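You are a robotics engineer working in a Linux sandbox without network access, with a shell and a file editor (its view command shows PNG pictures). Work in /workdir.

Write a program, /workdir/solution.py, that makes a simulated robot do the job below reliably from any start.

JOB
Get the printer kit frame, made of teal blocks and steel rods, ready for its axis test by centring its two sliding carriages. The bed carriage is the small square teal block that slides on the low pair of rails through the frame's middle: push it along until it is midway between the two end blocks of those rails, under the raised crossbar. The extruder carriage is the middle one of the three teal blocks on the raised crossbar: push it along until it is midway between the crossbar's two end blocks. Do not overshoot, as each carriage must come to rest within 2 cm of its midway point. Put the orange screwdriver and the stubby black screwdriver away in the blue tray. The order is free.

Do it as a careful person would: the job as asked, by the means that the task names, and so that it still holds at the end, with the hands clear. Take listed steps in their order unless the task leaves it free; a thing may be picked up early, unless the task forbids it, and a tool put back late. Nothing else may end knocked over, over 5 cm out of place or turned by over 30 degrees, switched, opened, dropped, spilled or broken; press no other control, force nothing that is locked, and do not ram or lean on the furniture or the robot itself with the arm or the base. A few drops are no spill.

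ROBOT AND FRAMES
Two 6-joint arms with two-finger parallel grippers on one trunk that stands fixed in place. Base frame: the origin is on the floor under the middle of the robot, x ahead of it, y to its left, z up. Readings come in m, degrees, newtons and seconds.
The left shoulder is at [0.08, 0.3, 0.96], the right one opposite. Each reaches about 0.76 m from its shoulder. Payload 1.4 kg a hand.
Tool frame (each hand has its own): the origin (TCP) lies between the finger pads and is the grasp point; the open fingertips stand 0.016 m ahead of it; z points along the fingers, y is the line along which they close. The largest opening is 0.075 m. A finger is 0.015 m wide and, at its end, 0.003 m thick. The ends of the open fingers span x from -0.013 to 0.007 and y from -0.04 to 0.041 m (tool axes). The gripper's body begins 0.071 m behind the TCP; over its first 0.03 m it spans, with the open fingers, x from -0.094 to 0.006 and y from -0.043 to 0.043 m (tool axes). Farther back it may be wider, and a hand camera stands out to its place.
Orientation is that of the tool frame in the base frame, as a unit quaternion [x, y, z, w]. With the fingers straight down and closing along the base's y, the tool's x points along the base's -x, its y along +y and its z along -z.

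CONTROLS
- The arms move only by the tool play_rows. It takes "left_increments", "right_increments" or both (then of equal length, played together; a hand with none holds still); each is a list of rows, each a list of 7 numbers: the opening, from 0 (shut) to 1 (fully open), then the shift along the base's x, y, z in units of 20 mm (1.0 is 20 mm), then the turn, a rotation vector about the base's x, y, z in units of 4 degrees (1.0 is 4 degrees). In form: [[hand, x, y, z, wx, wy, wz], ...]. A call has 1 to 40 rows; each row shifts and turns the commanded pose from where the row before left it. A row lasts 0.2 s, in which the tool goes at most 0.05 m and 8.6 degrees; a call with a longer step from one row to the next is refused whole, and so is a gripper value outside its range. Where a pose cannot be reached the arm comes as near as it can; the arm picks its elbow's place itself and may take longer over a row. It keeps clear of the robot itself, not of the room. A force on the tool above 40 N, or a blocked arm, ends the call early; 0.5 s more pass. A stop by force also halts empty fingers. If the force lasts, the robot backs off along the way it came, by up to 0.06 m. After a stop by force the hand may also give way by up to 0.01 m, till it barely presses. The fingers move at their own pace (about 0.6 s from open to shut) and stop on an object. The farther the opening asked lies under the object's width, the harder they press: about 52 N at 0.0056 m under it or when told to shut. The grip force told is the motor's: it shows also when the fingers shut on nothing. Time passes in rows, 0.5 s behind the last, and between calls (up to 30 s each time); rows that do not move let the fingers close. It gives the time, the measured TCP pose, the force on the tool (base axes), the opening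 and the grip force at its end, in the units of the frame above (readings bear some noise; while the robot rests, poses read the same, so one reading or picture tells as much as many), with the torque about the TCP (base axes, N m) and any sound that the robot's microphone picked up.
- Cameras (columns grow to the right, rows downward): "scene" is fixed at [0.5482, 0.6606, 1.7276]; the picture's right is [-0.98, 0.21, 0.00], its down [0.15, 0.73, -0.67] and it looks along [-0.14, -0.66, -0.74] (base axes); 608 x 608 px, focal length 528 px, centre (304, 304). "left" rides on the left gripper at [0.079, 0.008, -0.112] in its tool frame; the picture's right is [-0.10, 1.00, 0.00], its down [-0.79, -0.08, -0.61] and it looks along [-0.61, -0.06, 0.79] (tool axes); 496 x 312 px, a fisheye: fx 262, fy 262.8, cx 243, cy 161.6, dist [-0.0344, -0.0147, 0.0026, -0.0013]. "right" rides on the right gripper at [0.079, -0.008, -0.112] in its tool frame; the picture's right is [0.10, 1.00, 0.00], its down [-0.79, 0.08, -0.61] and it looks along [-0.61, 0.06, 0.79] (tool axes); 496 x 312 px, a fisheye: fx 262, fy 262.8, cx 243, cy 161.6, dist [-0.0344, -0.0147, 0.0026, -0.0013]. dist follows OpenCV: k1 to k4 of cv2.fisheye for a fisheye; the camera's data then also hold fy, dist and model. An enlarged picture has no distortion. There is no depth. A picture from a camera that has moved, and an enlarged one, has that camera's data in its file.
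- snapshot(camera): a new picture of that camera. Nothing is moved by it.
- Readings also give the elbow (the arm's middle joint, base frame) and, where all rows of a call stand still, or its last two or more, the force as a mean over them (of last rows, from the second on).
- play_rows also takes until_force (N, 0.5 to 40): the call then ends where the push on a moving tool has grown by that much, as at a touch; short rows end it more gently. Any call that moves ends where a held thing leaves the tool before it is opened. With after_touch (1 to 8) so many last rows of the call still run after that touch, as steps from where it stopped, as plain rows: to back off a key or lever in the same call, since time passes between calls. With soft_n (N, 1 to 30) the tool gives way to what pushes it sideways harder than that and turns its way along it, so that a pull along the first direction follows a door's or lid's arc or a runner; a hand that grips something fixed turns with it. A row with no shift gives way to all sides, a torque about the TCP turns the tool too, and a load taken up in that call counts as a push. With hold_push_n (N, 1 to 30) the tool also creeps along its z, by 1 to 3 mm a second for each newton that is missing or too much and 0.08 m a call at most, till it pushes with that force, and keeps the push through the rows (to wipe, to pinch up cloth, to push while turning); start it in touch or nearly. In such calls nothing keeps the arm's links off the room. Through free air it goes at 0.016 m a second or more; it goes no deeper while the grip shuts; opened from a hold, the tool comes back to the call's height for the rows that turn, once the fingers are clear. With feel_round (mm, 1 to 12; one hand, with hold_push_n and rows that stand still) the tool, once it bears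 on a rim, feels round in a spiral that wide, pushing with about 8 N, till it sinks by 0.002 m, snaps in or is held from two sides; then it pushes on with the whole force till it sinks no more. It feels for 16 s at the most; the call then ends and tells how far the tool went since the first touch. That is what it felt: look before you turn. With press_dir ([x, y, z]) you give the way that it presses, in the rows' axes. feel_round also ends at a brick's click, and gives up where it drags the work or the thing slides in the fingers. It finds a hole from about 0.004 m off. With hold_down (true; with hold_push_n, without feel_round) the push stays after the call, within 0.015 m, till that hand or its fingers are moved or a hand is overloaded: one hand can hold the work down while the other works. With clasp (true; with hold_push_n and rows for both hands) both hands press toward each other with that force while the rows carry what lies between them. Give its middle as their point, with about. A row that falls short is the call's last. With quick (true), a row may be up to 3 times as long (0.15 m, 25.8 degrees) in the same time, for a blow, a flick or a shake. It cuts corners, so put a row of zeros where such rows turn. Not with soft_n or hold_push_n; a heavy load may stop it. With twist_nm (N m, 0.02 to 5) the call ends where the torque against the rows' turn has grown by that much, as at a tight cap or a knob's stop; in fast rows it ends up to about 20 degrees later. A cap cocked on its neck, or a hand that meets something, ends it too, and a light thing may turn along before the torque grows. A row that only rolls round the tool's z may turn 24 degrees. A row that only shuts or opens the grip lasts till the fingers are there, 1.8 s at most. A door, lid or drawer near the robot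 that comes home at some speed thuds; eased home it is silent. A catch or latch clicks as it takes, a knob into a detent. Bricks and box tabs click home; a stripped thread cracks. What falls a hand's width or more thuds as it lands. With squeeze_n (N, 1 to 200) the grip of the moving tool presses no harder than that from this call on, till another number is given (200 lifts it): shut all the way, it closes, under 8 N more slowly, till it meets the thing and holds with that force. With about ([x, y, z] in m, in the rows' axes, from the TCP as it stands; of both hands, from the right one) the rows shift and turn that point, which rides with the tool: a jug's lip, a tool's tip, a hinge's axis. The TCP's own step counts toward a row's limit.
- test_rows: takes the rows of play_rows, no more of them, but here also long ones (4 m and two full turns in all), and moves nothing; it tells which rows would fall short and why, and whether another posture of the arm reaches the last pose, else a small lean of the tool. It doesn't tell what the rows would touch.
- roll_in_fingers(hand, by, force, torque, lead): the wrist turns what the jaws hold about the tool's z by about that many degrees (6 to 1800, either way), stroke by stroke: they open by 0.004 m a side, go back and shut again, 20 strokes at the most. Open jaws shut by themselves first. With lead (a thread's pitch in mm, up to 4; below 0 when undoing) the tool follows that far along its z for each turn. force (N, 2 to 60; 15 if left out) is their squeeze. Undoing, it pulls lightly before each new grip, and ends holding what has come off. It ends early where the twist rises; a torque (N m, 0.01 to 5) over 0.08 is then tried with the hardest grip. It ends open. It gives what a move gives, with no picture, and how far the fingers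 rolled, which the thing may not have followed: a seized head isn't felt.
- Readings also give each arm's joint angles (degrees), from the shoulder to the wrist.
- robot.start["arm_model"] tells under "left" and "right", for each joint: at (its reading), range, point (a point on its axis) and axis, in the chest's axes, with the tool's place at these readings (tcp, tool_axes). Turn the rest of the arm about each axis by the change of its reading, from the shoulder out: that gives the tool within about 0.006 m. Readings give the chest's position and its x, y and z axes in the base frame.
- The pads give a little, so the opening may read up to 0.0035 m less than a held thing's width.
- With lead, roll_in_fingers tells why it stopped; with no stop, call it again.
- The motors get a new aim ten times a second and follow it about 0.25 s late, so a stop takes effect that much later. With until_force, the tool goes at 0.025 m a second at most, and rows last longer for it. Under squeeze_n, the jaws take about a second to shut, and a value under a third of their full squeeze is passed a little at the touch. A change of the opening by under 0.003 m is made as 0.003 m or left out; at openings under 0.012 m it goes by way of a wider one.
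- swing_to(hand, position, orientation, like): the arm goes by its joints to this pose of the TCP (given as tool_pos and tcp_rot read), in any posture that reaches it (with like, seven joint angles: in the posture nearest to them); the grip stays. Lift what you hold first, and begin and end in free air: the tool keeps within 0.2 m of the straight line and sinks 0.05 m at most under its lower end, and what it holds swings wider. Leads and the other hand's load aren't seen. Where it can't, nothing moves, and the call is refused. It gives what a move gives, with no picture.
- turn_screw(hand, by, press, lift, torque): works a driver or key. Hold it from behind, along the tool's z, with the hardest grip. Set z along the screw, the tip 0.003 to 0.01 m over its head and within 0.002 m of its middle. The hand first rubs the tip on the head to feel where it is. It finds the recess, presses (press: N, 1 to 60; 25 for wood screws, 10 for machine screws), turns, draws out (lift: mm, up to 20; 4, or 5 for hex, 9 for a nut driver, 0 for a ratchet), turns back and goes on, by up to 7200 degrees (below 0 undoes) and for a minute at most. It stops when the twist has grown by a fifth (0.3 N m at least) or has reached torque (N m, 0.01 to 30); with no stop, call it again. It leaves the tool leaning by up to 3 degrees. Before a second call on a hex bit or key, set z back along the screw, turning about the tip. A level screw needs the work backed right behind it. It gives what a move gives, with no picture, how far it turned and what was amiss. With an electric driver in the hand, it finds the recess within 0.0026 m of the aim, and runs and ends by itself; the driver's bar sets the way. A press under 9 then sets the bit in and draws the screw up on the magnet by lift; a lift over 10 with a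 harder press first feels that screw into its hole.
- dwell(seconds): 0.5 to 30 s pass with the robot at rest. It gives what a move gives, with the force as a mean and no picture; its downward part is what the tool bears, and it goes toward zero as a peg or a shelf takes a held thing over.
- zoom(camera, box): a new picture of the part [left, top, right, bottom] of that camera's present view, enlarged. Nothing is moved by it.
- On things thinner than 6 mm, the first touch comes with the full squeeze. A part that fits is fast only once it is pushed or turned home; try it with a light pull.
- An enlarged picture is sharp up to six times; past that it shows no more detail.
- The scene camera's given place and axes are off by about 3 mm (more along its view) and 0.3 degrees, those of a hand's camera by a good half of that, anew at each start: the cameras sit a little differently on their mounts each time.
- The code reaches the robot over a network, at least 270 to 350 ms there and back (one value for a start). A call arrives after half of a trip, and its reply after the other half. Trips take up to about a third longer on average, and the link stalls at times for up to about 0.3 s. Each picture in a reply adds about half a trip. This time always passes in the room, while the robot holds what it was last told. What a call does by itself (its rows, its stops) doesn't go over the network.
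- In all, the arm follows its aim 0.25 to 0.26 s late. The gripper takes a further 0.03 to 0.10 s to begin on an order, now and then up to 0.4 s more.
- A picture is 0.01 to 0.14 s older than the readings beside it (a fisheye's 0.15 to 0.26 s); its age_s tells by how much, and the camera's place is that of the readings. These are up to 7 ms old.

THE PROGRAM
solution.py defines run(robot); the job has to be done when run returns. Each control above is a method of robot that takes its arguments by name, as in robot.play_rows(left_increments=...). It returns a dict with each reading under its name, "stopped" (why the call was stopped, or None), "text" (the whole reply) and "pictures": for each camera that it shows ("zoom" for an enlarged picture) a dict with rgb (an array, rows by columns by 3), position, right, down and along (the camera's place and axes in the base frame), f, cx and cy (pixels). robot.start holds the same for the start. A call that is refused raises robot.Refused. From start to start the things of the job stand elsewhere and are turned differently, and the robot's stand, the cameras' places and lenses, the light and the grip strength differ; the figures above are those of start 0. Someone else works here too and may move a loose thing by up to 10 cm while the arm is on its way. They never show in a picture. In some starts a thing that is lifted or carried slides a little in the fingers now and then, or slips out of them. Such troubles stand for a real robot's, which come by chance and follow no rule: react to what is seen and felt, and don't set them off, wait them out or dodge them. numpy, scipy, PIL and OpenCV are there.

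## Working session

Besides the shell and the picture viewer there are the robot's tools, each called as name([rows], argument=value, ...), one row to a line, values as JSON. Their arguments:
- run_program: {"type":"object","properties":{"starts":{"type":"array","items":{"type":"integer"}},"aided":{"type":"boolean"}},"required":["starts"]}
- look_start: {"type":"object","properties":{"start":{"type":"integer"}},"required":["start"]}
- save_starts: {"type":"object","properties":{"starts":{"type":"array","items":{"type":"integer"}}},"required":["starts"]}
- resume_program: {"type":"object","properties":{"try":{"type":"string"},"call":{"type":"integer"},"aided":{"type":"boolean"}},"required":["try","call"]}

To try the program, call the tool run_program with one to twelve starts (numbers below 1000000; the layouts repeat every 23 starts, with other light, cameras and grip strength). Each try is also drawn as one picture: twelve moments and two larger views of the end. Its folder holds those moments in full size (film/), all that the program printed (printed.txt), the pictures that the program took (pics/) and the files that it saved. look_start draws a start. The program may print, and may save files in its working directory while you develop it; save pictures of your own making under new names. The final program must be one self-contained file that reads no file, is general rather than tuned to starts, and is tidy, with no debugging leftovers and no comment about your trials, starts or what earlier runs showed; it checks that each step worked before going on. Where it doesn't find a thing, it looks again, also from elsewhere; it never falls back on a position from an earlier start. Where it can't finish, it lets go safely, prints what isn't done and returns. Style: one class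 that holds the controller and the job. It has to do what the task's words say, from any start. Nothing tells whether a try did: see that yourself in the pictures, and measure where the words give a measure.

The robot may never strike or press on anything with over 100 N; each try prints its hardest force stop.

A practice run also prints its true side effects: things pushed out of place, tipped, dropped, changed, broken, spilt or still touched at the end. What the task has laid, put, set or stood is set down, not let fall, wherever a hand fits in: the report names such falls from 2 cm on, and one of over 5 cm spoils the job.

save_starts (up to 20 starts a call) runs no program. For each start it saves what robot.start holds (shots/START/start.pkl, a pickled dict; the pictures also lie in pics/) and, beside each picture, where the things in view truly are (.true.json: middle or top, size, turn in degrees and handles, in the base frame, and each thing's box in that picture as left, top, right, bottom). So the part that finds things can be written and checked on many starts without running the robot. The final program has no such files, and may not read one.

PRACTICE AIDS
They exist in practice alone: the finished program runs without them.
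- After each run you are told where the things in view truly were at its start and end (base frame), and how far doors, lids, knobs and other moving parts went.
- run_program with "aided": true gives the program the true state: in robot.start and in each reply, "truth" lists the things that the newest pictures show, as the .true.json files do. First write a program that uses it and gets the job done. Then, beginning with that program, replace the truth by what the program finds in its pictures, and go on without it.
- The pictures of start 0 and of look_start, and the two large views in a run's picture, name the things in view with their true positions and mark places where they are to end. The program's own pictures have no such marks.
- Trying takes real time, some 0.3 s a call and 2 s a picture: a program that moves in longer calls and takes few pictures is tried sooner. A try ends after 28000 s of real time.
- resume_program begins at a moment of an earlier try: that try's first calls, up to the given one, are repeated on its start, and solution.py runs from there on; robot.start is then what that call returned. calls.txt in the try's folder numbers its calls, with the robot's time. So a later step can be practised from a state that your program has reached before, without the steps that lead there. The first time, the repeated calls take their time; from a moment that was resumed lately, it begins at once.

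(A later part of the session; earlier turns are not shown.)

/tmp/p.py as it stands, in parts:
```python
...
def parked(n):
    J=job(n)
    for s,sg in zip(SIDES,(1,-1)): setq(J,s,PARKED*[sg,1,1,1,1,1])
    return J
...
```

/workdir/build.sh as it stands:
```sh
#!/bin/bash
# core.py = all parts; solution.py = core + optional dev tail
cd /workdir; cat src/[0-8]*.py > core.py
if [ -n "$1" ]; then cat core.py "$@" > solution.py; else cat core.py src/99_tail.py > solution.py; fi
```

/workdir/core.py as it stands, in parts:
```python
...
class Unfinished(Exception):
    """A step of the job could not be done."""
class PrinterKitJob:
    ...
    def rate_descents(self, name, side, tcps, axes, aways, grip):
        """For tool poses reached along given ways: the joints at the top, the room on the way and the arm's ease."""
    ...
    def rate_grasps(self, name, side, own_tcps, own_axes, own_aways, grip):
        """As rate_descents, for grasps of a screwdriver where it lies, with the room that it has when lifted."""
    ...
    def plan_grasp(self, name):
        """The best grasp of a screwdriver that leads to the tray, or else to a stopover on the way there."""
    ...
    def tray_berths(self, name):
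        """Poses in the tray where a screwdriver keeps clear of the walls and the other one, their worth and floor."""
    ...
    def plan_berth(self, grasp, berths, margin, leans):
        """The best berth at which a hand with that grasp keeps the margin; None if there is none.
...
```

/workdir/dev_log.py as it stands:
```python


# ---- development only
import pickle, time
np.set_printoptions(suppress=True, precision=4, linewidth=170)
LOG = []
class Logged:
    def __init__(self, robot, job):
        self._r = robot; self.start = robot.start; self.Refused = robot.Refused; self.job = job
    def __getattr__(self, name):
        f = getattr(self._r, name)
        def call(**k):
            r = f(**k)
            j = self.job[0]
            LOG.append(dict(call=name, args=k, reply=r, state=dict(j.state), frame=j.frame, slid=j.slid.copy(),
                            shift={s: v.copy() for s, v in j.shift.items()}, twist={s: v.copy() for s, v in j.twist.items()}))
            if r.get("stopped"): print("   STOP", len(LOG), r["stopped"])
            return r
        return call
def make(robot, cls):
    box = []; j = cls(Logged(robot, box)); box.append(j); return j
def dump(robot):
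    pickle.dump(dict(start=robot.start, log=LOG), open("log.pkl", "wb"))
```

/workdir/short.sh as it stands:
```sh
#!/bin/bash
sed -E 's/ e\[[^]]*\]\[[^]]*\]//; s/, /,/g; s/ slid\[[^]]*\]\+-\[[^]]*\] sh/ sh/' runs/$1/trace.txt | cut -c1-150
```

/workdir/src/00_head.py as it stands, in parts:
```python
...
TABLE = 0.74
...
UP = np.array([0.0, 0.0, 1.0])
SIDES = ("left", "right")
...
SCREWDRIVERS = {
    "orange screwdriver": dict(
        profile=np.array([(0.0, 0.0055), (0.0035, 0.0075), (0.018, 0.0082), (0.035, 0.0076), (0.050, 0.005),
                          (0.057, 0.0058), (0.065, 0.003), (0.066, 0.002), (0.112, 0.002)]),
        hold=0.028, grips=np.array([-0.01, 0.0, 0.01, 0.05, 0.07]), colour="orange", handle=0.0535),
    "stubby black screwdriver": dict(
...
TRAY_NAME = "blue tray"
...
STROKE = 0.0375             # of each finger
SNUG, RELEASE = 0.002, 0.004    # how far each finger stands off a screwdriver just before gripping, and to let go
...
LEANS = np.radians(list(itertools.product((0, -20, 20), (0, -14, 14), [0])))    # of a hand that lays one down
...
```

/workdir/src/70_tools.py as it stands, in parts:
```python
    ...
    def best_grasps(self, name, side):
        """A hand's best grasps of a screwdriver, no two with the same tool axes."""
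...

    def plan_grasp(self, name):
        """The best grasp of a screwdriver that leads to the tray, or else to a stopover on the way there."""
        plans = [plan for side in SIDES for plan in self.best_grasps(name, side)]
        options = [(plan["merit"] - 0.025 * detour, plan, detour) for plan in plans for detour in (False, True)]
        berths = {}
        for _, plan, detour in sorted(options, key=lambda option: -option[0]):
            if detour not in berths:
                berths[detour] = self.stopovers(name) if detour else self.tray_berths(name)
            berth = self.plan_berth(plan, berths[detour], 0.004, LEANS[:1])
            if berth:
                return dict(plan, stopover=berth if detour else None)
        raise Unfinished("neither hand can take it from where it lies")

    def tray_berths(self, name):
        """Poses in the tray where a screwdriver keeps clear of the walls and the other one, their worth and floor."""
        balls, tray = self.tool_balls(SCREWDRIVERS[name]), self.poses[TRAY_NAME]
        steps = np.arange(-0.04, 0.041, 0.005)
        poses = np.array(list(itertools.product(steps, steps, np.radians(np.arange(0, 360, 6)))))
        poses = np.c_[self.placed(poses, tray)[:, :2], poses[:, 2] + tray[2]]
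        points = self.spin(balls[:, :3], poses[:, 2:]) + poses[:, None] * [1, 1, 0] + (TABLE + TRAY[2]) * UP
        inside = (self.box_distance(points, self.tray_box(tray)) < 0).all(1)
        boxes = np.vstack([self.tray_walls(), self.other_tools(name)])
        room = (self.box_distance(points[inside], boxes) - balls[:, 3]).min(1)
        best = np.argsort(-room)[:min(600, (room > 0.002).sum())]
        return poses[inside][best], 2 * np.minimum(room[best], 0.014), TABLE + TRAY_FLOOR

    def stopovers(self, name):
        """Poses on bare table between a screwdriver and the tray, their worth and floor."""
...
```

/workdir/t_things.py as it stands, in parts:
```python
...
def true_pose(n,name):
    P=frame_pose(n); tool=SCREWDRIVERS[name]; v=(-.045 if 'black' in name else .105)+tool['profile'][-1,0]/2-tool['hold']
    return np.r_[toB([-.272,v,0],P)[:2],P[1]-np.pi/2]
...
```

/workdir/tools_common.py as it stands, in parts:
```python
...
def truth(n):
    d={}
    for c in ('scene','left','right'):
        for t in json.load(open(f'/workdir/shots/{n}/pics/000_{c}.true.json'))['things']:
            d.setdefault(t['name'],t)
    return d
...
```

```bash
cd /workdir; cat > /tmp/p2.py <<'E'
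import sys; sys.path.insert(0,'/workdir'); sys.path.insert(0,'/tmp')
from p import *
for n in map(int,sys.argv[1:]):
    J=parked(n); J.slid[:]=0; tr=truth(n)['finished parts tray']; J.poses[TRAY_NAME]=np.r_[tr['centre'][:2],np.radians(tr['yaw'])]; out=[]
    J.stopovers=lambda name:(np.array([[.35,.08,a] for a in np.arange(0,6.2,.3)]),0,TABLE)
    for name in SCREWDRIVERS:
        J.poses[name]=true_pose(n,name); t=time.time()
        try: g=J.plan_grasp(name)
        except Unfinished as e: out.append('FAIL'); continue
        r=J.rate_grasps(name,g['side'],*[g[k][None] for k in('own_tcp','own_axes','own_away')],g['grip'])[1]
        t1=time.time(); B=J.tray_berths(name); b=J.plan_berth(g,B,0,LEANS) if not g['stopover'] else None
        out+=['|',g['side'][0],g['own_axes'][:,2].round(2),g['own_tcp'][0].round(3),g['own_away'][2].round(1),round(g['grip']*STROKE-g['girth'],3),(r*1000).round(),round(g['merit'],3)]
        if b:
            J.poses[name]=b['pose']; out+=[(B[1][(B[0]==b['pose']).all(1)]*500).round(),(J.rate_descents(name,g['side'],b['tcp'][None],b['axes'][None],UP,(g['girth']+RELEASE)/STROKE)[1]*1000).round(), b['axes'][2,2].round(2)]
        else: out.append('RELAY')
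        out+=[round(t1-t,1),round(time.time()-t1,1)]
    print(n,*out)
E
python /tmp/p2.py $(seq 0 22)
```

```text
0 | l [ 0.16  0.1  -0.98] -0.005 1.0 0.01 [10.] 0.108 [14.] [17.] -0.98 1.2 0.8 | r [ 0.    0.31 -0.95] -0.003 1.0 0.01 [25.] 0.117 [9.] [8.] -0.92 1.0 0.2
1 | l [ 0.31  0.1  -0.95] 0.004 1.0 0.01 [10.] 0.101 [14.] [19.] -0.95 1.1 0.5 | r [ 0.    0.31 -0.95] -0.003 1.0 0.01 [25.] 0.117 [10.] [8.] -1.0 0.9 0.4
2 | r [ 0.31  0.1  -0.95] 0.004 1.0 0.01 [10.] 0.094 [14.] [20.] -0.95 0.9 0.6 | r [ 0.    0.21 -0.98] -0.003 1.0 0.01 [19.] 0.117 [10.] [2.] -0.98 1.0 0.6
3 | l [ 0.31  0.1  -0.95] 0.004 1.0 0.01 [10.] 0.101 [14.] [16.] -0.99 1.1 0.5 | r [ 0.    0.21 -0.98] -0.003 1.0 0.01 [19.] 0.116 [10.] [8.] -0.95 0.9 0.3
4 | l [ 0.31  0.1  -0.95] 0.004 1.0 0.01 [10.] 0.101 [14.] [17.] -0.99 1.1 0.6 | r [ 0.    0.31 -0.95] -0.003 1.0 0.01 [25.] 0.117 [10.] [4.] -1.0 0.9 0.4
5 | l [ 0.16  0.1  -0.98] -0.005 1.0 0.01 [10.] 0.108 [12.] [17.] -0.98 1.1 0.6 | r [ 0.    0.31 -0.95] -0.003 1.0 0.01 [25.] 0.117 [12.] [9.] -0.92 1.0 0.4
6 | l [ 0.    0.1  -0.99] -0.003 1.0 0.01 [10.] 0.109 [14.] [21.] -0.99 1.2 0.9 | l [ 0.31  0.2  -0.93] -0.006 0.9 0.01 [19.] 0.115 [11.] [7.] -0.93 1.1 0.8
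7 | r [ 0.    0.21 -0.98] -0.003 1.0 0.01 [13.] 0.103 [14.] [18.] -0.98 0.9 0.8 | r [ 0.    0.31 -0.95] -0.003 1.0 0.01 [25.] 0.117 [11.] [5.] -0.95 0.9 0.6
8 | l [ 0.31  0.1  -0.95] 0.004 1.0 0.01 [10.] 0.101 [14.] [17.] -0.99 1.1 0.5 | r [ 0.    0.31 -0.95] -0.003 1.0 0.01 [25.] 0.117 [11.] [5.] -0.95 0.9 0.4
9 | r [-0.16  0.31 -0.94] -0.001 0.9 0.01 [23.] 0.1 [14.] [18.] -0.94 1.0 0.7 | r [ 0.    0.31 -0.95] -0.003 1.0 0.01 [25.] 0.117 [12.] [7.] -0.92 1.0 0.8
10 | l [ 0.16  0.1  -0.98] -0.005 1.0 0.01 [10.] 0.108 [14.] [24.] -0.99 1.1 0.5 | l [ 0.71  0.15 -0.69] -0.01 1.0 0.01 [18.] 0.108 [11.] [6.] -0.69 1.2 0.3
11 | l [ 0.16  0.1  -0.98] -0.005 1.0 0.01 [10.] 0.108 [14.] [18.] -0.98 1.1 0.7 | r [-0.16  0.31 -0.94] -0.001 0.9 0.01 [25.] 0.115 [3.] [4.] -0.94 0.9 0.1
12 | l [ 0.31  0.1  -0.95] 0.004 1.0 0.01 [10.] 0.101 [14.] [22.] -0.95 1.1 0.6 | r [ 0.    0.31 -0.95] -0.003 1.0 0.01 [25.] 0.117 [10.] [8.] -1.0 0.9 0.4
13 | r [ 0.    0.21 -0.98] -0.003 1.0 0.01 [13.] 0.103 [14.] [17.] -0.98 0.9 0.7 | r [ 0.    0.31 -0.95] -0.003 1.0 0.01 [25.] 0.117 [9.] [4.] -0.95 0.8 0.5
14 | r [ 0.    0.21 -0.98] -0.003 1.0 0.01 [13.] 0.103 [14.] [17.] -0.98 0.9 0.8 | r [ 0.    0.31 -0.95] -0.003 1.0 0.01 [25.] 0.117 [12.] [2.] -0.95 0.9 0.6
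15 | l [ 0.31  0.1  -0.95] 0.004 1.0 0.01 [10.] 0.101 [14.] [22.] -0.95 1.1 0.6 | r [ 0.    0.31 -0.95] -0.003 1.0 0.01 [25.] 0.117 [10.] [8.] -1.0 0.9 0.4
16 | r [-0.16  0.31 -0.94] -0.001 0.9 0.01 [23.] 0.1 [14.] [18.] -0.94 1.0 0.9 | r [ 0.    0.31 -0.95] -0.003 1.0 0.01 [25.] 0.117 [12.] [7.] -0.92 1.1 0.7
17 | r [-0.16  0.31 -0.94] -0.001 0.9 0.01 [23.] 0.1 [14.] [20.] -0.94 1.1 0.9 | r [ 0.    0.31 -0.95] -0.003 1.0 0.01 [25.] 0.117 [11.] [5.] -0.95 1.0 0.7
18 | l [ 0.31  0.1  -0.95] 0.004 1.0 0.01 [10.] 0.101 [12.] [19.] -0.95 1.1 0.6 | r [ 0.    0.31 -0.95] -0.003 1.0 0.01 [25.] 0.117 [12.] [7.] -0.95 1.0 0.6
19 | l [ 0.16  0.1  -0.98] -0.005 1.0 0.01 [10.] 0.108 [14.] [20.] -0.99 1.2 0.6 | r [ 0.45  0.36 -0.81] -0.009 0.8 0.01 [27.] 0.104 [11.] [7.] -0.68 1.1 0.2
20 | l [ 0.16  0.1  -0.98] -0.005 1.0 0.01 [10.] 0.108 [14.] [23.] -0.99 1.2 0.7 | r [ 0.    0.31 -0.95] -0.003 1.0 0.01 [25.] 0.117 [12.] [2.] -0.95 1.0 0.2
21 | r [ 0.16  0.21 -0.97] -0.005 1.0 0.01 [11.] 0.1 [14.] [15.] -0.97 1.0 0.9 | r [ 0.    0.31 -0.95] -0.003 1.0 0.01 [25.] 0.117 [11.] [5.] -0.95 1.0 0.6
22 | l [ 0.31  0.1  -0.95] 0.004 1.0 0.01 [10.] 0.101 [14.] [25.] -0.99 1.1 0.7 | r [ 0.    0.31 -0.95] -0.003 1.0 0.01 [25.] 0.117 [12.] [2.] -0.95 0.9 0.4
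```

```bash
cd /workdir; python - <<'E'
p='src/70_tools.py'; s=open(p).read()
a=s.index('    def plan_grasp('); b=s.index('    def tray_berths(')
s=s[:a]+'''    def plan_grasp(self, name):
        """The best grasp of a screwdriver that leads to the tray, or else to a stopover on the way there."""
        plans = sorted((plan for side in SIDES for plan in self.best_grasps(name, side)), key=lambda plan: -plan["merit"])
        berths, direct = self.tray_berths(name), []
        for plan in plans:
            if direct and plan["merit"] < direct[0][1]["merit"] - 0.012:
                break
            berth = self.plan_berth(plan, berths, 0.004, LEANS[:1])
            if berth:
                direct.append((plan["merit"] + berth["merit"], plan))
        best = max(direct, key=lambda option: option[0])[1] if direct else None
        better = [plan for plan in plans if not best or plan["merit"] > best["merit"] + 0.035]
        berths = better and self.stopovers(name)
        for plan in better:
            berth = self.plan_berth(plan, berths, 0.004, LEANS[:1])
            if berth:
                return dict(plan, stopover=berth)
        if not best:
            raise Unfinished("neither hand can take it from where it lies")
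        return dict(best, stopover=None)

'''+s[b:]
open(p,'w').write(s)
E
./build.sh dev_log.py dev_trace.py; python /tmp/p2.py 0 2 6 10 11 19 20 22
```

```text
0 | l [ 0.16  0.1  -0.98] -0.005 1.0 0.01 [10.] 0.108 [14.] [17.] -0.98 2.1 0.7 | r [ 0.16  0.31 -0.94] -0.004 0.9 0.01 [25.] 0.115 [10.] [6.] -0.94 1.2 0.3
2 | r [ 0.31  0.1  -0.95] 0.004 1.0 0.01 [10.] 0.094 [14.] [20.] -0.95 1.3 0.6 | r [ 0.31  0.2  -0.93] -0.006 1.0 0.01 [19.] 0.115 [11.] [7.] -0.93 2.1 0.6
6 | l [-0.16  0.1  -0.98] -0.001 1.0 0.01 [11.] 0.107 [14.] [22.] -0.98 2.1 0.9 | l [ 0.31  0.2  -0.93] -0.006 0.9 0.01 [19.] 0.115 [12.] [6.] -0.98 1.4 0.5
10 | l [ 0.    0.1  -0.99] -0.013 1.0 0.01 [10.] 0.101 [14.] [17.] -0.96 1.5 0.6 | l [ 0.71  0.15 -0.69] -0.01 1.0 0.01 [18.] 0.108 [11.] [6.] -0.69 1.6 0.3
11 | l [ 0.16  0.1  -0.98] -0.005 1.0 0.01 [10.] 0.108 [14.] [18.] -0.98 1.9 0.7 | r [-0.16  0.4  -0.9 ] -0.001 0.9 0.01 [27.] 0.108 [3.] [9.] -0.9 1.2 0.1
19 | l [ 0.16  0.1  -0.98] -0.005 1.0 0.01 [10.] 0.108 [14.] [20.] -0.99 1.7 0.6 | r [ 0.59  0.25 -0.77] -0.01 0.8 0.01 [15.] 0.103 [11.] [6.] -0.77 1.3 0.2
20 | l [ 0.16  0.1  -0.98] -0.005 1.0 0.01 [10.] 0.108 [14.] [23.] -0.99 1.9 0.7 | r [ 0.    0.31 -0.95] -0.003 1.0 0.01 [25.] 0.117 [12.] [2.] -0.95 1.4 0.2
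22 | r [ 0.    0.31 -0.95] -0.003 1.0 0.01 [17.] 0.099 [14.] [16.] -0.95 2.3 0.4 | r [ 0.    0.21 -0.98] -0.003 1.0 0.01 [19.] 0.116 [11.] [6.] -0.98 1.6 0.4
```

run_program(starts=[34,24,42,43])

```text
start 34: the program ran to its end; ended at 266 s after 156 calls; force stops 0; side effects: none; picture: runs/011_start34/film.png
truly, at the start (base frame, m): black stubby screwdriver middle [0.544, -0.148, 0.753], turned -45.0 degrees; finished parts tray middle [0.239, 0.249, 0.754], turned 116.0 degrees; orange screwdriver middle [0.438, -0.042, 0.748], turned -45.0 degrees; bed carriage middle [0.667, 0.118, 0.824], slid to -0.075 (shut -0.125, open 0.12); extruder carriage middle [0.775, 0.147, 1.031], slid to 0.1 (shut -0.085, open 0.115); teal hex driver middle [0.356, 0.366, 0.747], turned -122.0 degrees; spare nut bag middle [0.335, 0.332, 0.749], turned -45.0 degrees; steel nut bag middle [0.466, 0.25, 0.752], turned -45.0 degrees; inner tension screw middle [0.527, 0.232, 0.821], turned to 0.0 degrees (shut 0.0, open 1080.0); outer tension screw middle [0.539, 0.245, 0.821], turned to 0.0 degrees (shut 0.0, open 1080.0); inner tension plunger middle [0.532, 0.227, 0.821], slid to 0.0 (shut 0.0, open 0.002); orange pulley bag middle [0.377, 0.403, 0.751], turned -44.0 degrees; outer tension plunger middle [0.544, 0.24, 0.821], slid to 0.0 (shut 0.0, open 0.002); short black screw middle [0.377, 0.181, 0.744], turned 123.0 degrees; long screw bag middle [0.48, 0.407, 0.75], turned -45.0 degrees; filament offcut middle [0.569, 0.35, 0.741], turned -45.0 degrees
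truly, at the end (base frame, m): black stubby screwdriver middle [0.239, 0.226, 0.757], turned -13.0 degrees; finished parts tray middle [0.239, 0.249, 0.754], turned 116.0 degrees; orange screwdriver middle [0.247, 0.257, 0.752], turned -26.0 degrees; bed carriage middle [0.721, 0.069, 0.824], slid to -0.0024 (shut -0.125, open 0.12); extruder carriage middle [0.714, 0.086, 1.03], slid to 0.0137 (shut -0.085, open 0.115); orange pulley bag middle [0.377, 0.403, 0.751], turned -44.0 degrees; spare nut bag middle [0.335, 0.332, 0.749], turned -45.0 degrees; teal hex driver middle [0.356, 0.366, 0.747], turned -122.0 degrees
truly, parts that move: bed carriage slides from -125 (shut) to 120 (open) mm: -75 at the start, -75 to -2.4 on the way, -2.4 at the end; extruder carriage slides from -85 (shut) to 115 (open) mm: 100 at the start, 13.7 to 100 on the way, 13.7 at the end; inner tension screw turns from 0 (shut) to 1080 (open) degrees: 0 at the start, 0 to 0 on the way, 0 at the end; outer tension screw turns from 0 (shut) to 1080 (open) degrees: 0 at the start, 0 to 0 on the way, 0 at the end; inner tension plunger slides from 0 (shut) to 2 (open) mm: 0 at the start, 0 to 0 on the way, 0 at the end; outer tension plunger slides from 0 (shut) to 2 (open) mm: 0 at the start, 0 to 0 on the way, 0 at the end; guide book cover turns from 0 (shut) to 175 (open) degrees: -0 at the start, -0 to -0 on the way, -0 at the end; pliers handle turns from 0 (shut) to 24 (open) degrees: -0 at the start, -0 to -0 on the way, -0 at the end
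Both carriages are centred and both screwdrivers lie in the blue tray.

start 24: the program ran to its end; ended at 343 s after 157 calls; force stops 0; side effects: none; picture: runs/011_start24/film.png
truly, at the start (base frame, m): black stubby screwdriver middle [0.544, -0.218, 0.753], turned -45.0 degrees; finished parts tray middle [0.244, 0.108, 0.754], turned 141.0 degrees; orange screwdriver middle [0.438, -0.113, 0.748], turned -45.0 degrees; bed carriage middle [0.667, 0.047, 0.824], slid to -0.075 (shut -0.125, open 0.12); extruder carriage middle [0.775, 0.076, 1.031], slid to 0.1 (shut -0.085, open 0.115); teal hex driver middle [0.356, 0.295, 0.747], turned -122.0 degrees; orange pulley bag middle [0.377, 0.333, 0.751], turned -44.0 degrees; spare nut bag middle [0.335, 0.261, 0.749], turned -45.0 degrees; long screw bag middle [0.48, 0.337, 0.75], turned -45.0 degrees; steel nut bag middle [0.466, 0.18, 0.752], turned -45.0 degrees; inner tension screw middle [0.527, 0.161, 0.821], turned to 0.0 degrees (shut 0.0, open 1080.0); outer tension plunger middle [0.544, 0.17, 0.821], slid to 0.0 (shut 0.0, open 0.002); inner tension plunger middle [0.532, 0.156, 0.821], slid to 0.0 (shut 0.0, open 0.002); print spatula middle [0.34, 0.463, 0.776], turned -155.0 degrees; long black screw middle [0.553, 0.363, 0.743], turned -46.0 degrees; motor screw bag middle [0.54, 0.423, 0.75], turned -45.0 degrees
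truly, at the end (base frame, m): black stubby screwdriver middle [0.218, 0.132, 0.757], turned 73.0 degrees; finished parts tray middle [0.244, 0.108, 0.754], turned 141.0 degrees; orange screwdriver middle [0.245, 0.119, 0.752], turned 97.0 degrees; bed carriage middle [0.724, -0.004, 0.824], slid to 0.0011 (shut -0.125, open 0.12); extruder carriage middle [0.713, 0.015, 1.03], slid to 0.013 (shut -0.085, open 0.115); guide book cover middle [0.346, 0.555, 0.767], turned to -0.0 degrees (shut 0.0, open 175.0); white tool tray middle [0.359, 0.579, 0.767], turned -52.0 degrees; print spatula middle [0.34, 0.463, 0.776], turned -155.0 degrees; orange pulley bag middle [0.377, 0.333, 0.751], turned -44.0 degrees; spare nut bag middle [0.335, 0.261, 0.749], turned -45.0 degrees
truly, parts that move: bed carriage slides from -125 (shut) to 120 (open) mm: -75 at the start, -75 to 1.1 on the way, 1.1 at the end; extruder carriage slides from -85 (shut) to 115 (open) mm: 100 at the start, 13 to 100 on the way, 13 at the end; inner tension screw turns from 0 (shut) to 1080 (open) degrees: 0 at the start, 0 to 0 on the way, 0 at the end; outer tension plunger slides from 0 (shut) to 2 (open) mm: 0 at the start, 0 to 0 on the way, 0 at the end; inner tension plunger slides from 0 (shut) to 2 (open) mm: 0 at the start, 0 to 0 on the way, 0 at the end; guide book cover turns from 0 (shut) to 175 (open) degrees: -0 at the start, -0 to -0 on the way, -0 at the end; tape lock slides from 0 (shut) to 7 (open) mm: 0 at the start, 0 to 0 on the way, 0 at the end; pliers handle turns from 0 (shut) to 24 (open) degrees: -0 at the start, -0 to -0 on the way, -0 at the end
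Both carriages are centred and both screwdrivers lie in the blue tray.

start 42: the program ran to its end; ended at 797 s after 336 calls; force stops 0; side effects: none; picture: runs/011_start42/film.png
truly, at the start (base frame, m): black stubby screwdriver middle [0.544, -0.148, 0.753], turned -45.0 degrees; finished parts tray middle [0.229, 0.291, 0.754], turned -33.0 degrees; orange screwdriver middle [0.438, -0.042, 0.748], turned -45.0 degrees; bed carriage middle [0.667, 0.118, 0.824], slid to -0.075 (shut -0.125, open 0.12); extruder carriage middle [0.775, 0.147, 1.031], slid to 0.1 (shut -0.085, open 0.115); teal hex driver middle [0.356, 0.366, 0.747], turned -122.0 degrees; spare nut bag middle [0.335, 0.332, 0.749], turned -45.0 degrees; steel nut bag middle [0.466, 0.25, 0.752], turned -45.0 degrees; inner tension screw middle [0.527, 0.232, 0.821], turned to 0.0 degrees (shut 0.0, open 1080.0); outer tension screw middle [0.539, 0.245, 0.821], turned to 0.0 degrees (shut 0.0, open 1080.0); inner tension plunger middle [0.532, 0.227, 0.821], slid to 0.0 (shut 0.0, open 0.002); outer tension plunger middle [0.544, 0.24, 0.821], slid to 0.0 (shut 0.0, open 0.002); orange pulley bag middle [0.377, 0.403, 0.751], turned -44.0 degrees; short black screw middle [0.377, 0.181, 0.744], turned 123.0 degrees; long screw bag middle [0.48, 0.407, 0.75], turned -45.0 degrees; filament offcut middle [0.569, 0.35, 0.741], turned -45.0 degrees
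truly, at the end (base frame, m): black stubby screwdriver middle [0.544, -0.148, 0.753], turned -45.0 degrees; finished parts tray middle [0.229, 0.291, 0.754], turned -33.0 degrees; orange screwdriver middle [0.234, 0.286, 0.752], turned -74.0 degrees; bed carriage middle [0.724, 0.07, 0.824], slid to 0.0003 (shut -0.125, open 0.12); extruder carriage middle [0.716, 0.09, 1.028], slid to 0.0153 (shut -0.085, open 0.115); plate cleaner spray trigger middle [0.205, 0.785, 0.92], turned to -0.0 degrees (shut 0.0, open 20.0); plate cleaner spray middle [0.223, 0.81, 0.852], turned 55.0 degrees; guide book cover middle [0.346, 0.625, 0.767], turned to -0.0 degrees (shut 0.0, open 175.0); assembly guide book middle [0.346, 0.625, 0.755], turned -52.0 degrees; print spatula middle [0.34, 0.534, 0.776], turned -155.0 degrees; white tool tray middle [0.359, 0.649, 0.767], turned -52.0 degrees; long screw tray middle [0.117, 0.838, 0.75], turned -41.0 degrees; sponge middle [-0.035, 0.834, 0.756]; orange pulley bag middle [0.377, 0.403, 0.751], turned -44.0 degrees; spare nut bag middle [0.335, 0.332, 0.749], turned -45.0 degrees; teal screwdriver middle [0.406, 0.605, 0.781], turned -168.0 degrees
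truly, parts that move: bed carriage slides from -125 (shut) to 120 (open) mm: -75 at the start, -75 to 0.3 on the way, 0.3 at the end; extruder carriage slides from -85 (shut) to 115 (open) mm: 100 at the start, 15.2 to 100 on the way, 15.3 at the end; inner tension screw turns from 0 (shut) to 1080 (open) degrees: 0 at the start, 0 to 0 on the way, 0 at the end; outer tension screw turns from 0 (shut) to 1080 (open) degrees: 0 at the start, 0 to 0 on the way, 0 at the end; inner tension plunger slides from 0 (shut) to 2 (open) mm: 0 at the start, 0 to 0 on the way, 0 at the end; outer tension plunger slides from 0 (shut) to 2 (open) mm: 0 at the start, 0 to 0 on the way, 0 at the end; guide book cover turns from 0 (shut) to 175 (open) degrees: -0 at the start, -0 to -0 on the way, -0 at the end; pliers handle turns from 0 (shut) to 24 (open) degrees: -0 at the start, -0 to -0 on the way, -0 at the end
Not done: stubby black screwdriver: it lies too near other things.

start 43: the program ran to its end; ended at 273 s after 144 calls; force stops 0; side effects: none; picture: runs/011_start43/film.png
truly, at the start (base frame, m): black stubby screwdriver middle [0.544, -0.148, 0.753], turned -45.0 degrees; finished parts tray middle [0.246, 0.252, 0.754], turned -77.0 degrees; orange screwdriver middle [0.438, -0.042, 0.748], turned -45.0 degrees; bed carriage middle [0.667, 0.118, 0.824], slid to -0.075 (shut -0.125, open 0.12); extruder carriage middle [0.775, 0.147, 1.031], slid to 0.1 (shut -0.085, open 0.115); teal hex driver middle [0.356, 0.366, 0.747], turned -122.0 degrees; spare nut bag middle [0.335, 0.332, 0.749], turned -45.0 degrees; steel nut bag middle [0.466, 0.25, 0.752], turned -45.0 degrees; inner tension screw middle [0.527, 0.232, 0.821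], turned to 0.0 degrees (shut 0.0, open 1080.0); outer tension screw middle [0.539, 0.245, 0.821], turned to 0.0 degrees (shut 0.0, open 1080.0); inner tension plunger middle [0.532, 0.227, 0.821], slid to 0.0 (shut 0.0, open 0.002); outer tension plunger middle [0.544, 0.24, 0.821], slid to 0.0 (shut 0.0, open 0.002); orange pulley bag middle [0.377, 0.403, 0.751], turned -44.0 degrees; short black screw middle [0.377, 0.181, 0.744], turned 123.0 degrees; long screw bag middle [0.48, 0.407, 0.75], turned -45.0 degrees; filament offcut middle [0.569, 0.35, 0.741], turned -45.0 degrees
truly, at the end (base frame, m): black stubby screwdriver middle [0.248, 0.23, 0.757], turned -21.0 degrees; finished parts tray middle [0.245, 0.25, 0.754], turned -77.0 degrees; orange screwdriver middle [0.252, 0.269, 0.752], turned -28.0 degrees; bed carriage middle [0.725, 0.065, 0.824], slid to 0.0029 (shut -0.125, open 0.12); extruder carriage middle [0.714, 0.085, 1.03], slid to 0.0132 (shut -0.085, open 0.115); guide book cover middle [0.346, 0.625, 0.767], turned to -0.0 degrees (shut 0.0, open 175.0); print spatula middle [0.34, 0.534, 0.776], turned -155.0 degrees; white tool tray middle [0.359, 0.649, 0.767], turned -52.0 degrees; orange pulley bag middle [0.377, 0.403, 0.751], turned -44.0 degrees; spare nut bag middle [0.335, 0.332, 0.749], turned -45.0 degrees; teal screwdriver middle [0.406, 0.605, 0.781], turned -168.0 degrees; teal hex driver middle [0.356, 0.366, 0.747], turned -122.0 degrees
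truly, parts that move: bed carriage slides from -125 (shut) to 120 (open) mm: -75 at the start, -75 to 2.9 on the way, 2.9 at the end; extruder carriage slides from -85 (shut) to 115 (open) mm: 100 at the start, 13.2 to 100 on the way, 13.2 at the end; inner tension screw turns from 0 (shut) to 1080 (open) degrees: 0 at the start, 0 to 0 on the way, 0 at the end; outer tension screw turns from 0 (shut) to 1080 (open) degrees: 0 at the start, 0 to 0 on the way, 0 at the end; inner tension plunger slides from 0 (shut) to 2 (open) mm: 0 at the start, 0 to 0 on the way, 0 at the end; outer tension plunger slides from 0 (shut) to 2 (open) mm: 0 at the start, 0 to 0 on the way, 0 at the end; guide book cover turns from 0 (shut) to 175 (open) degrees: -0 at the start, -0 to -0 on the way, -0 at the end; tape lock slides from 0 (shut) to 7 (open) mm: 0 at the start, 0 to 0 on the way, 0 at the end
Both carriages are centred and both screwdrivers lie in the blue tray.
```

```bash
cd /workdir; ./short.sh 011_start42 | sed -n '/PUT_AWAY stubby/,$p' | head -50; for r in 34 24 43; do echo == $r; ./short.sh 011_start$r | sed -n '/PUT_AWAY/,$p' | grep -B1 -E "GRASP|touch|grip r 0.0|grip l 0.0|UNF|LAY" | grep -v "^--"; done
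```

```text
 92 PUT_AWAY stubby black screwdriver t 175
 92 SEARCH blue tray t 175
 93 travel l [62,559,951] t 182
 95 tray s [233,291] [230,300,147] 0.71 [0.1,0.1,0.0] [0,0,1]
 95 SEARCH stubby black screwdriver t 182
 97 tool s dark [490,-100] 0.14 [533,-135,312] 0.63
 98 tool s dark [330,80] 0.14 [269,42,312] 0.48
 99 tool s dark [270,-140] 0.14 [341,-33,307] 0.46
100 travel l [431,229,844] t 196
101 sight l 104/180 sd[1,2,1] sh[1,2,-8] tw[0.2,2.2,-1.7]
101 tool l dark [490,240] 0.14 [546,200,298] 0.46
102 travel l [60,559,933] t 203
103 travel r [533,-285,872] t 209
104 sight r 93/141 sd[2,2,3] sh[7,-4,4] tw[0.2,0.2,-0.6]
104 tool r dark [590,-220] 0.14 [534,-139,314] 0.75
104 GRASP stubby black screwdriver right [ 0.59  0.25 -0.77] -0.8 [-10,-3,8] 13 0.6 [-0.59 -0.25  0.77] stopover None cpu 1.1
105 grip r 0.6 45 0.0
106 travel r [497,-115,812] t 217
107 sight r 57/89 sd[3,2,1] sh[5,-4,-1] tw[-1.1,-0.1,0.4]
107 tool r dark [534,-139] 0.02 [521,-128,331] 0.42
107 tool r dark [534,-139] 0.14 [485,-160,321] 0.42
107 SEARCH stubby black screwdriver t 217
108 travel r [63,-563,938] t 225
110 tool s dark [534,-139] 0.02 [533,-135,313] 0.64
110 tool s dark [510,-140] 0.14 [533,-135,314] 0.65
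110 UNFINISHED it kept being found elsewhere
110 GRASP stubby black screwdriver left [ 0.59  0.25 -0.77] -0.8 [-18,-3,8] 13 0.6 [0. 0. 1.] stopover None cpu 1.2
111 grip l 0.6 46 0.0
113 travel l [520,-125,833] t 242
114 sight l 36/48 sd[3,3,2] sh[4,5,-13] tw[1.1,1.7,-1.4]
114 tool l dark [533,-135] 0.02 [533,-140,314] 0.88
115   glide l [-4,-7,-8] off [0,1,0] z 821 F [0,1,1] 
116 sight l 33/58 sd[3,3,2] sh[5,7,-15] tw[1.2,2.6,-0.8]
116 tool l dark [533,-140] 0.02 [532,-137,314] 0.91
117   glide l [-3,0,-29] off [-2,1,-11] z 777 F [4,-5,0] 
118   glide l [2,-1,11] off [-2,2,-9] z 780 F [1,-1,-2] 
119 sight l 41/70 sd[3,2,1] sh[5,5,-17] tw[0.9,2.9,-1.1]
119 tool l dark [532,-137] 0.02 [515,-120,316] 0.4
119 tool l dark [532,-137] 0.14 [390,-131,297] 0.43
119 SEARCH stubby black screwdriver t 247
121 travel l [69,562,946] t 259
123 tool s dark [532,-137] 0.02 [533,-135,315] 0.64
123 tool s dark [510,-140] 0.14 [533,-135,314] 0.65
123 UNFINISHED it kept being found elsewhere
123 GRASP stubby black screwdriver right [ 0.59  0.25 -0.77] -0.8 [-10,-3,8] 13 0.6 [-0.59 -0.25  0.77] stopover None cpu 1.2
124 grip r 0.6 45 0.1
125 travel r [488,-115,812] t 271
126 sight r 61/104 sd[2,2,1] sh[4,-5,-1] tw[-1.2,0.1,0.7]
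126 tool r dark [533,-135] 0.02 [524,-133,316] 0.63
126 tool r dark [533,-135] 0.14 [524,-133,316] 0.63
== 34
 60 tool r orange [430,-40] 0.14 [411,-15,314] 0.88
 60 GRASP orange screwdriver right [-0.16  0.31 -0.94] -1.0 [-1,-4,13] 8 0.48 [ 0.16 -0.31  0.94] stopover None cpu 1.6
 70   glide r [3,9,-22] off [0,0,2] z 767 F [-3,-2,3] 
 71   touch r [1,1,-10] z 757 F [-2,-3,6] 2.8 
 72 grip r 0.27 20 0.4
 73   touch r [0,0,0] z 755 F [-2,-2,6] 1.9 
 74 grip r 0.0 16 56.8
 80 tray r [223,264] [226,262,116] 0.71 [-0.1,0.0,0.0] [0,0,-2]
 80 LAY [204,273,332] [204,269,778] [-0.19  0.45 -0.87] tray [226,262,116]
 86   glide r [1,4,5] off [2,1,0] z 783 F [-1,-1,1] 
 87   touch r [2,5,-9] z 774 F [-2,-5,4] 2.4 
 98 tool s dark [490,-160] 0.14 [525,-132,315] 0.91
 98 GRASP stubby black screwdriver right [ 0.    0.31 -0.95] -1.0 [-3,-3,8] 13 0.6 [-0.   -0.31  0.95] stopover None cpu 1.4
109   glide r [-1,4,0] off [4,1,1] z 767 F [2,0,1] 
110   touch r [1,0,-8] z 758 F [-1,-1,6] 2.9 
111 grip r 0.39 29 0.2
112   touch r [0,0,-1] z 756 F [-6,-3,5] 1.8 
113 grip r 0.0 27 57.0
130 tray r [236,268] [223,272,116] 0.76 [-0.2,-0.3,-0.1] [1,1,-10]
130 LAY [210,251,346] [206,249,765] [ 0.08  0.3  -0.95] tray [223,272,116]
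136   glide r [0,-2,-1] off [0,-1,-3] z 766 F [-1,1,0] 
137   touch r [0,1,-2] z 764 F [0,-1,2] 1.4 
== 24
 63 tool r orange [390,-80] 0.14 [417,-90,315] 0.86
 63 GRASP orange screwdriver right [ 0.16  0.   -0.99] -1.0 [-4,0,8] 8 0.37 [0. 0. 1.] stopover None cpu 2.2
 73   glide r [-1,0,-22] off [0,-1,0] z 762 F [-2,-2,2] 
 74   touch r [1,0,-8] z 754 F [-1,-1,6] 2.8 
 75 grip r 0.27 20 0.3
 76   touch r [0,0,0] z 754 F [-2,-1,6] 2.0 
 77 grip r 0.0 15 54.5
 83 tray r [246,113] [246,113,140] 0.88 [-0.1,0.2,-0.0] [0,0,0]
 83 LAY [252,89,98] [253,85,761] [-0.02  0.15 -0.99] tray [246,113,140]
 88   glide r [1,0,-27] off [1,1,2] z 767 F [1,0,2] 
 89   touch r [0,0,-6] z 762 F [0,-1,3] 2.4 
110 tool l dark [430,-140] 0.14 [534,-207,314] 0.82
110 GRASP stubby black screwdriver left [ 0.81  0.12 -0.57] -0.6 [-11,-1,4] 13 0.6 [0. 0. 1.] stopover None cpu 1.3
119 tool r dark [534,-207] 0.02 [524,-210,325] 0.7
119 UNFINISHED it kept being found elsewhere
119 GRASP stubby black screwdriver right [ 0.16  0.21 -0.97] -1.0 [-4,-2,7] 13 0.6 [-0.16 -0.21  0.97] stopover None cpu 1.8
128   glide r [8,2,-22] off [-1,0,-1] z 764 F [2,-1,0] 
129   touch r [5,1,-5] z 759 F [-3,0,5] 2.8 
130 grip r 0.39 29 0.2
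131   touch r [0,0,0] z 757 F [-1,-1,7] 1.8 
132 grip r 0.0 26 54.1
137 tray r [254,115] [255,113,141] 0.82 [-0.1,-0.3,0.0] [0,0,-1]
137 LAY [220,117,75] [220,112,764] [-0.16  0.21 -0.97] tray [255,113,141]
141   glide r [0,0,-27] off [1,0,0] z 769 F [-1,-2,2] 
142   touch r [0,1,-4] z 765 F [0,0,3] 2.5 
== 43
 60 tool l orange [470,-20] 0.14 [422,-27,314] 0.76
 60 GRASP orange screwdriver left [ 0.16  0.1  -0.98] -1.0 [-5,-1,10] 8 0.48 [0. 0. 1.] stopover None cpu 1.5
 71   glide l [-2,0,-5] off [0,0,-2] z 761 F [-2,3,0] 
 72   touch l [1,-1,-4] z 756 F [-1,2,5] 2.9 
 73 grip l 0.27 20 0.1
 74   touch l [0,0,0] z 755 F [-2,2,5] 1.8 
 75 grip l 0.0 15 55.4
 80 tray l [247,254] [245,251,103] 0.9 [-0.2,0.1,-0.0] [0,0,-1]
 80 LAY [225,267,326] [223,268,776] [-0.01  0.13 -0.99] tray [245,251,103]
 85   glide l [0,1,-26] off [0,0,1] z 782 F [0,0,3] 
 86   touch l [-1,1,-9] z 773 F [-1,0,3] 2.5 
101 tool r dark [510,-120] 0.14 [535,-139,313] 0.77
101 GRASP stubby black screwdriver right [ 0.    0.31 -0.95] -1.0 [-3,-3,8] 13 0.6 [-0.   -0.31  0.95] stopover None cpu 1.2
111   glide r [5,8,-23] off [-1,0,-1] z 765 F [-1,-2,0] 
112   touch r [1,1,-4] z 761 F [-4,-2,5] 2.8 
113 grip r 0.39 29 0.3
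114   touch r [0,0,0] z 758 F [-7,-3,6] 1.8 
115 grip r 0.0 27 54.4
120 tray r [248,258] [249,259,104] 0.61 [0.3,-0.5,-0.0] [0,0,0]
120 LAY [234,239,338] [230,238,765] [ 0.12  0.29 -0.95] tray [249,259,104]
126   glide r [1,0,2] off [0,1,-3] z 766 F [3,6,0] 
127   touch r [1,4,-1] z 765 F [0,2,3] 2.1 
```

```bash
cd /workdir; cat show.py; python show.py 011_start42 104 107 114 116 119 126; ./short.sh 011_start42 | sed -n '/^126 tool/,$p' | grep -v glide | head -60
```

```text
from replay import *
import sys
run=sys.argv[1]; J,log=open_run(run); ims=[]
J.scene_error=J.locate_frame(J.view('scene',J.robot.start['pictures']['scene']))['error'] if any(log[int(a)-1]['args']['camera']=='scene' for a in sys.argv[2:]) else np.zeros(6)
for a in sys.argv[2:]:
    i=int(a); v=view_at(J,log,i); v2,fit=J.register(v,J.slid,.012); im=overlay(J,v2,fit['slid'])
    for col,spot,reach,p,m,vv in log[i-1].get('finds',[]):
        if p is not None:
            q=J.project(dict(v,**vv),J.placed(np.array([[-.02,0,.75],[.05,0,.75]]),p)).astype(int); cv2.arrowedLine(im,tuple(q[0].tolist()),tuple(q[1].tolist()),(0,255,0),1); cv2.putText(im,f'{m:.2f}',tuple(q[1].tolist()),0,.45,(0,255,0),1)
    cv2.putText(im,f"{i} {fit['met']}/{fit['due']}",(2,14),0,.5,(0,255,255),1); ims.append(im)
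sheet(ims,3 if len(ims)!=4 else 2,h=340)
126 tool r dark [533,-135] 0.02 [524,-133,316] 0.63
126 tool r dark [533,-135] 0.14 [524,-133,316] 0.63
129 sight r 58/100 sd[2,2,1] sh[4,-4,-1] tw[-1.1,0.0,0.7]
129 tool r dark [524,-133] 0.02 [512,-124,331] 0.41
129 tool r dark [524,-133] 0.14 [442,-124,327] 0.39
129 SEARCH stubby black screwdriver t 274
130 travel r [62,-563,940] t 282
132 tool s dark [524,-133] 0.02 [533,-135,314] 0.65
132 tool s dark [510,-140] 0.14 [533,-135,314] 0.65
132 UNFINISHED it kept being found elsewhere
132 GRASP stubby black screwdriver right [ 0.59  0.25 -0.77] -0.8 [-10,-3,8] 13 0.6 [-0.59 -0.25  0.77] stopover None cpu 1.3
133 grip r 0.6 45 0.0
134 travel r [488,-116,813] t 294
135 sight r 55/83 sd[3,2,1] sh[4,-4,-1] tw[-1.1,-0.0,0.6]
135 tool r dark [533,-135] 0.02 [527,-133,313] 0.72
137 sight r 51/80 sd[3,2,1] sh[4,-4,-1] tw[-1.1,-0.1,0.5]
137 tool r dark [527,-133] 0.02 [515,-124,329] 0.43
137 tool r dark [527,-133] 0.14 [452,-131,126] 0.44
137 SEARCH stubby black screwdriver t 296
138 travel r [65,-563,944] t 303
140 tool s dark [527,-133] 0.02 [533,-134,314] 0.64
140 tool s dark [510,-140] 0.14 [533,-135,314] 0.64
140 UNFINISHED it kept being found elsewhere
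140 GRASP stubby black screwdriver right [ 0.59  0.25 -0.77] -0.8 [-2,-2,8] 12 0.59 [-0.59 -0.25  0.77] stopover None cpu 1.3
141 grip r 0.59 45 0.2
142 travel r [494,-121,815] t 315
143 sight r 52/77 sd[2,2,1] sh[2,-3,0] tw[-0.9,-0.3,0.5]
143 tool r dark [533,-134] 0.02 [532,-138,313] 0.92
146 sight r 49/65 sd[3,2,1] sh[4,-2,-1] tw[-1.3,-0.2,0.0]
146 tool r dark [532,-138] 0.02 [517,-125,330] 0.43
146 tool r dark [532,-138] 0.14 [463,-138,129] 0.45
146 SEARCH stubby black screwdriver t 318
147 travel r [66,-561,942] t 326
149 tool s dark [532,-138] 0.02 [534,-135,314] 0.64
149 tool s dark [510,-140] 0.14 [533,-135,314] 0.65
149 UNFINISHED it kept being found elsewhere
149 GRASP stubby black screwdriver right [ 0.59  0.25 -0.77] -0.8 [-10,-3,8] 13 0.6 [-0.59 -0.25  0.77] stopover None cpu 1.3
150 grip r 0.6 45 0.1
151 travel r [487,-118,811] t 338
152 sight r 60/86 sd[2,2,1] sh[3,-4,-1] tw[-0.9,-0.4,0.6]
152 tool r dark [534,-135] 0.02 [524,-133,315] 0.56
152 tool r dark [534,-135] 0.14 [524,-133,315] 0.56
155 sight r 53/88 sd[3,2,1] sh[3,-4,-1] tw[-0.8,-0.3,0.8]
155 tool r dark [524,-133] 0.02 [512,-123,329] 0.39
155 tool r dark [524,-133] 0.14 [446,-124,320] 0.4
155 SEARCH stubby black screwdriver t 342
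156 travel r [62,-561,940] t 350
158 tool s dark [524,-133] 0.02 [533,-135,314] 0.64
158 tool s dark [510,-140] 0.14 [533,-135,314] 0.65
158 UNFINISHED it kept being found elsewhere
158 GRASP stubby black screwdriver right [ 0.59  0.25 -0.77] -0.8 [-2,-2,8] 12 0.59 [-0.59 -0.25  0.77] stopover None cpu 1.1
159 grip r 0.59 45 0.2
160 travel r [495,-121,812] t 361
161 sight r 51/78 sd[3,2,1] sh[4,-4,-1] tw[-0.9,-0.4,0.7]
161 tool r dark [533,-135] 0.02 [532,-136,315] 0.92
163 sight r 49/76 sd[3,2,1] sh[5,-3,-1] tw[-0.7,-0.5,1.0]
163 tool r dark [532,-136] 0.02 [526,-134,315] 0.59
163 tool r dark [532,-136] 0.14 [526,-134,315] 0.59
166 sight r 54/84 sd[3,3,1] sh[2,-2,0] tw[-0.9,-0.6,0.0]
166 tool r dark [526,-134] 0.02 None 0.0
```

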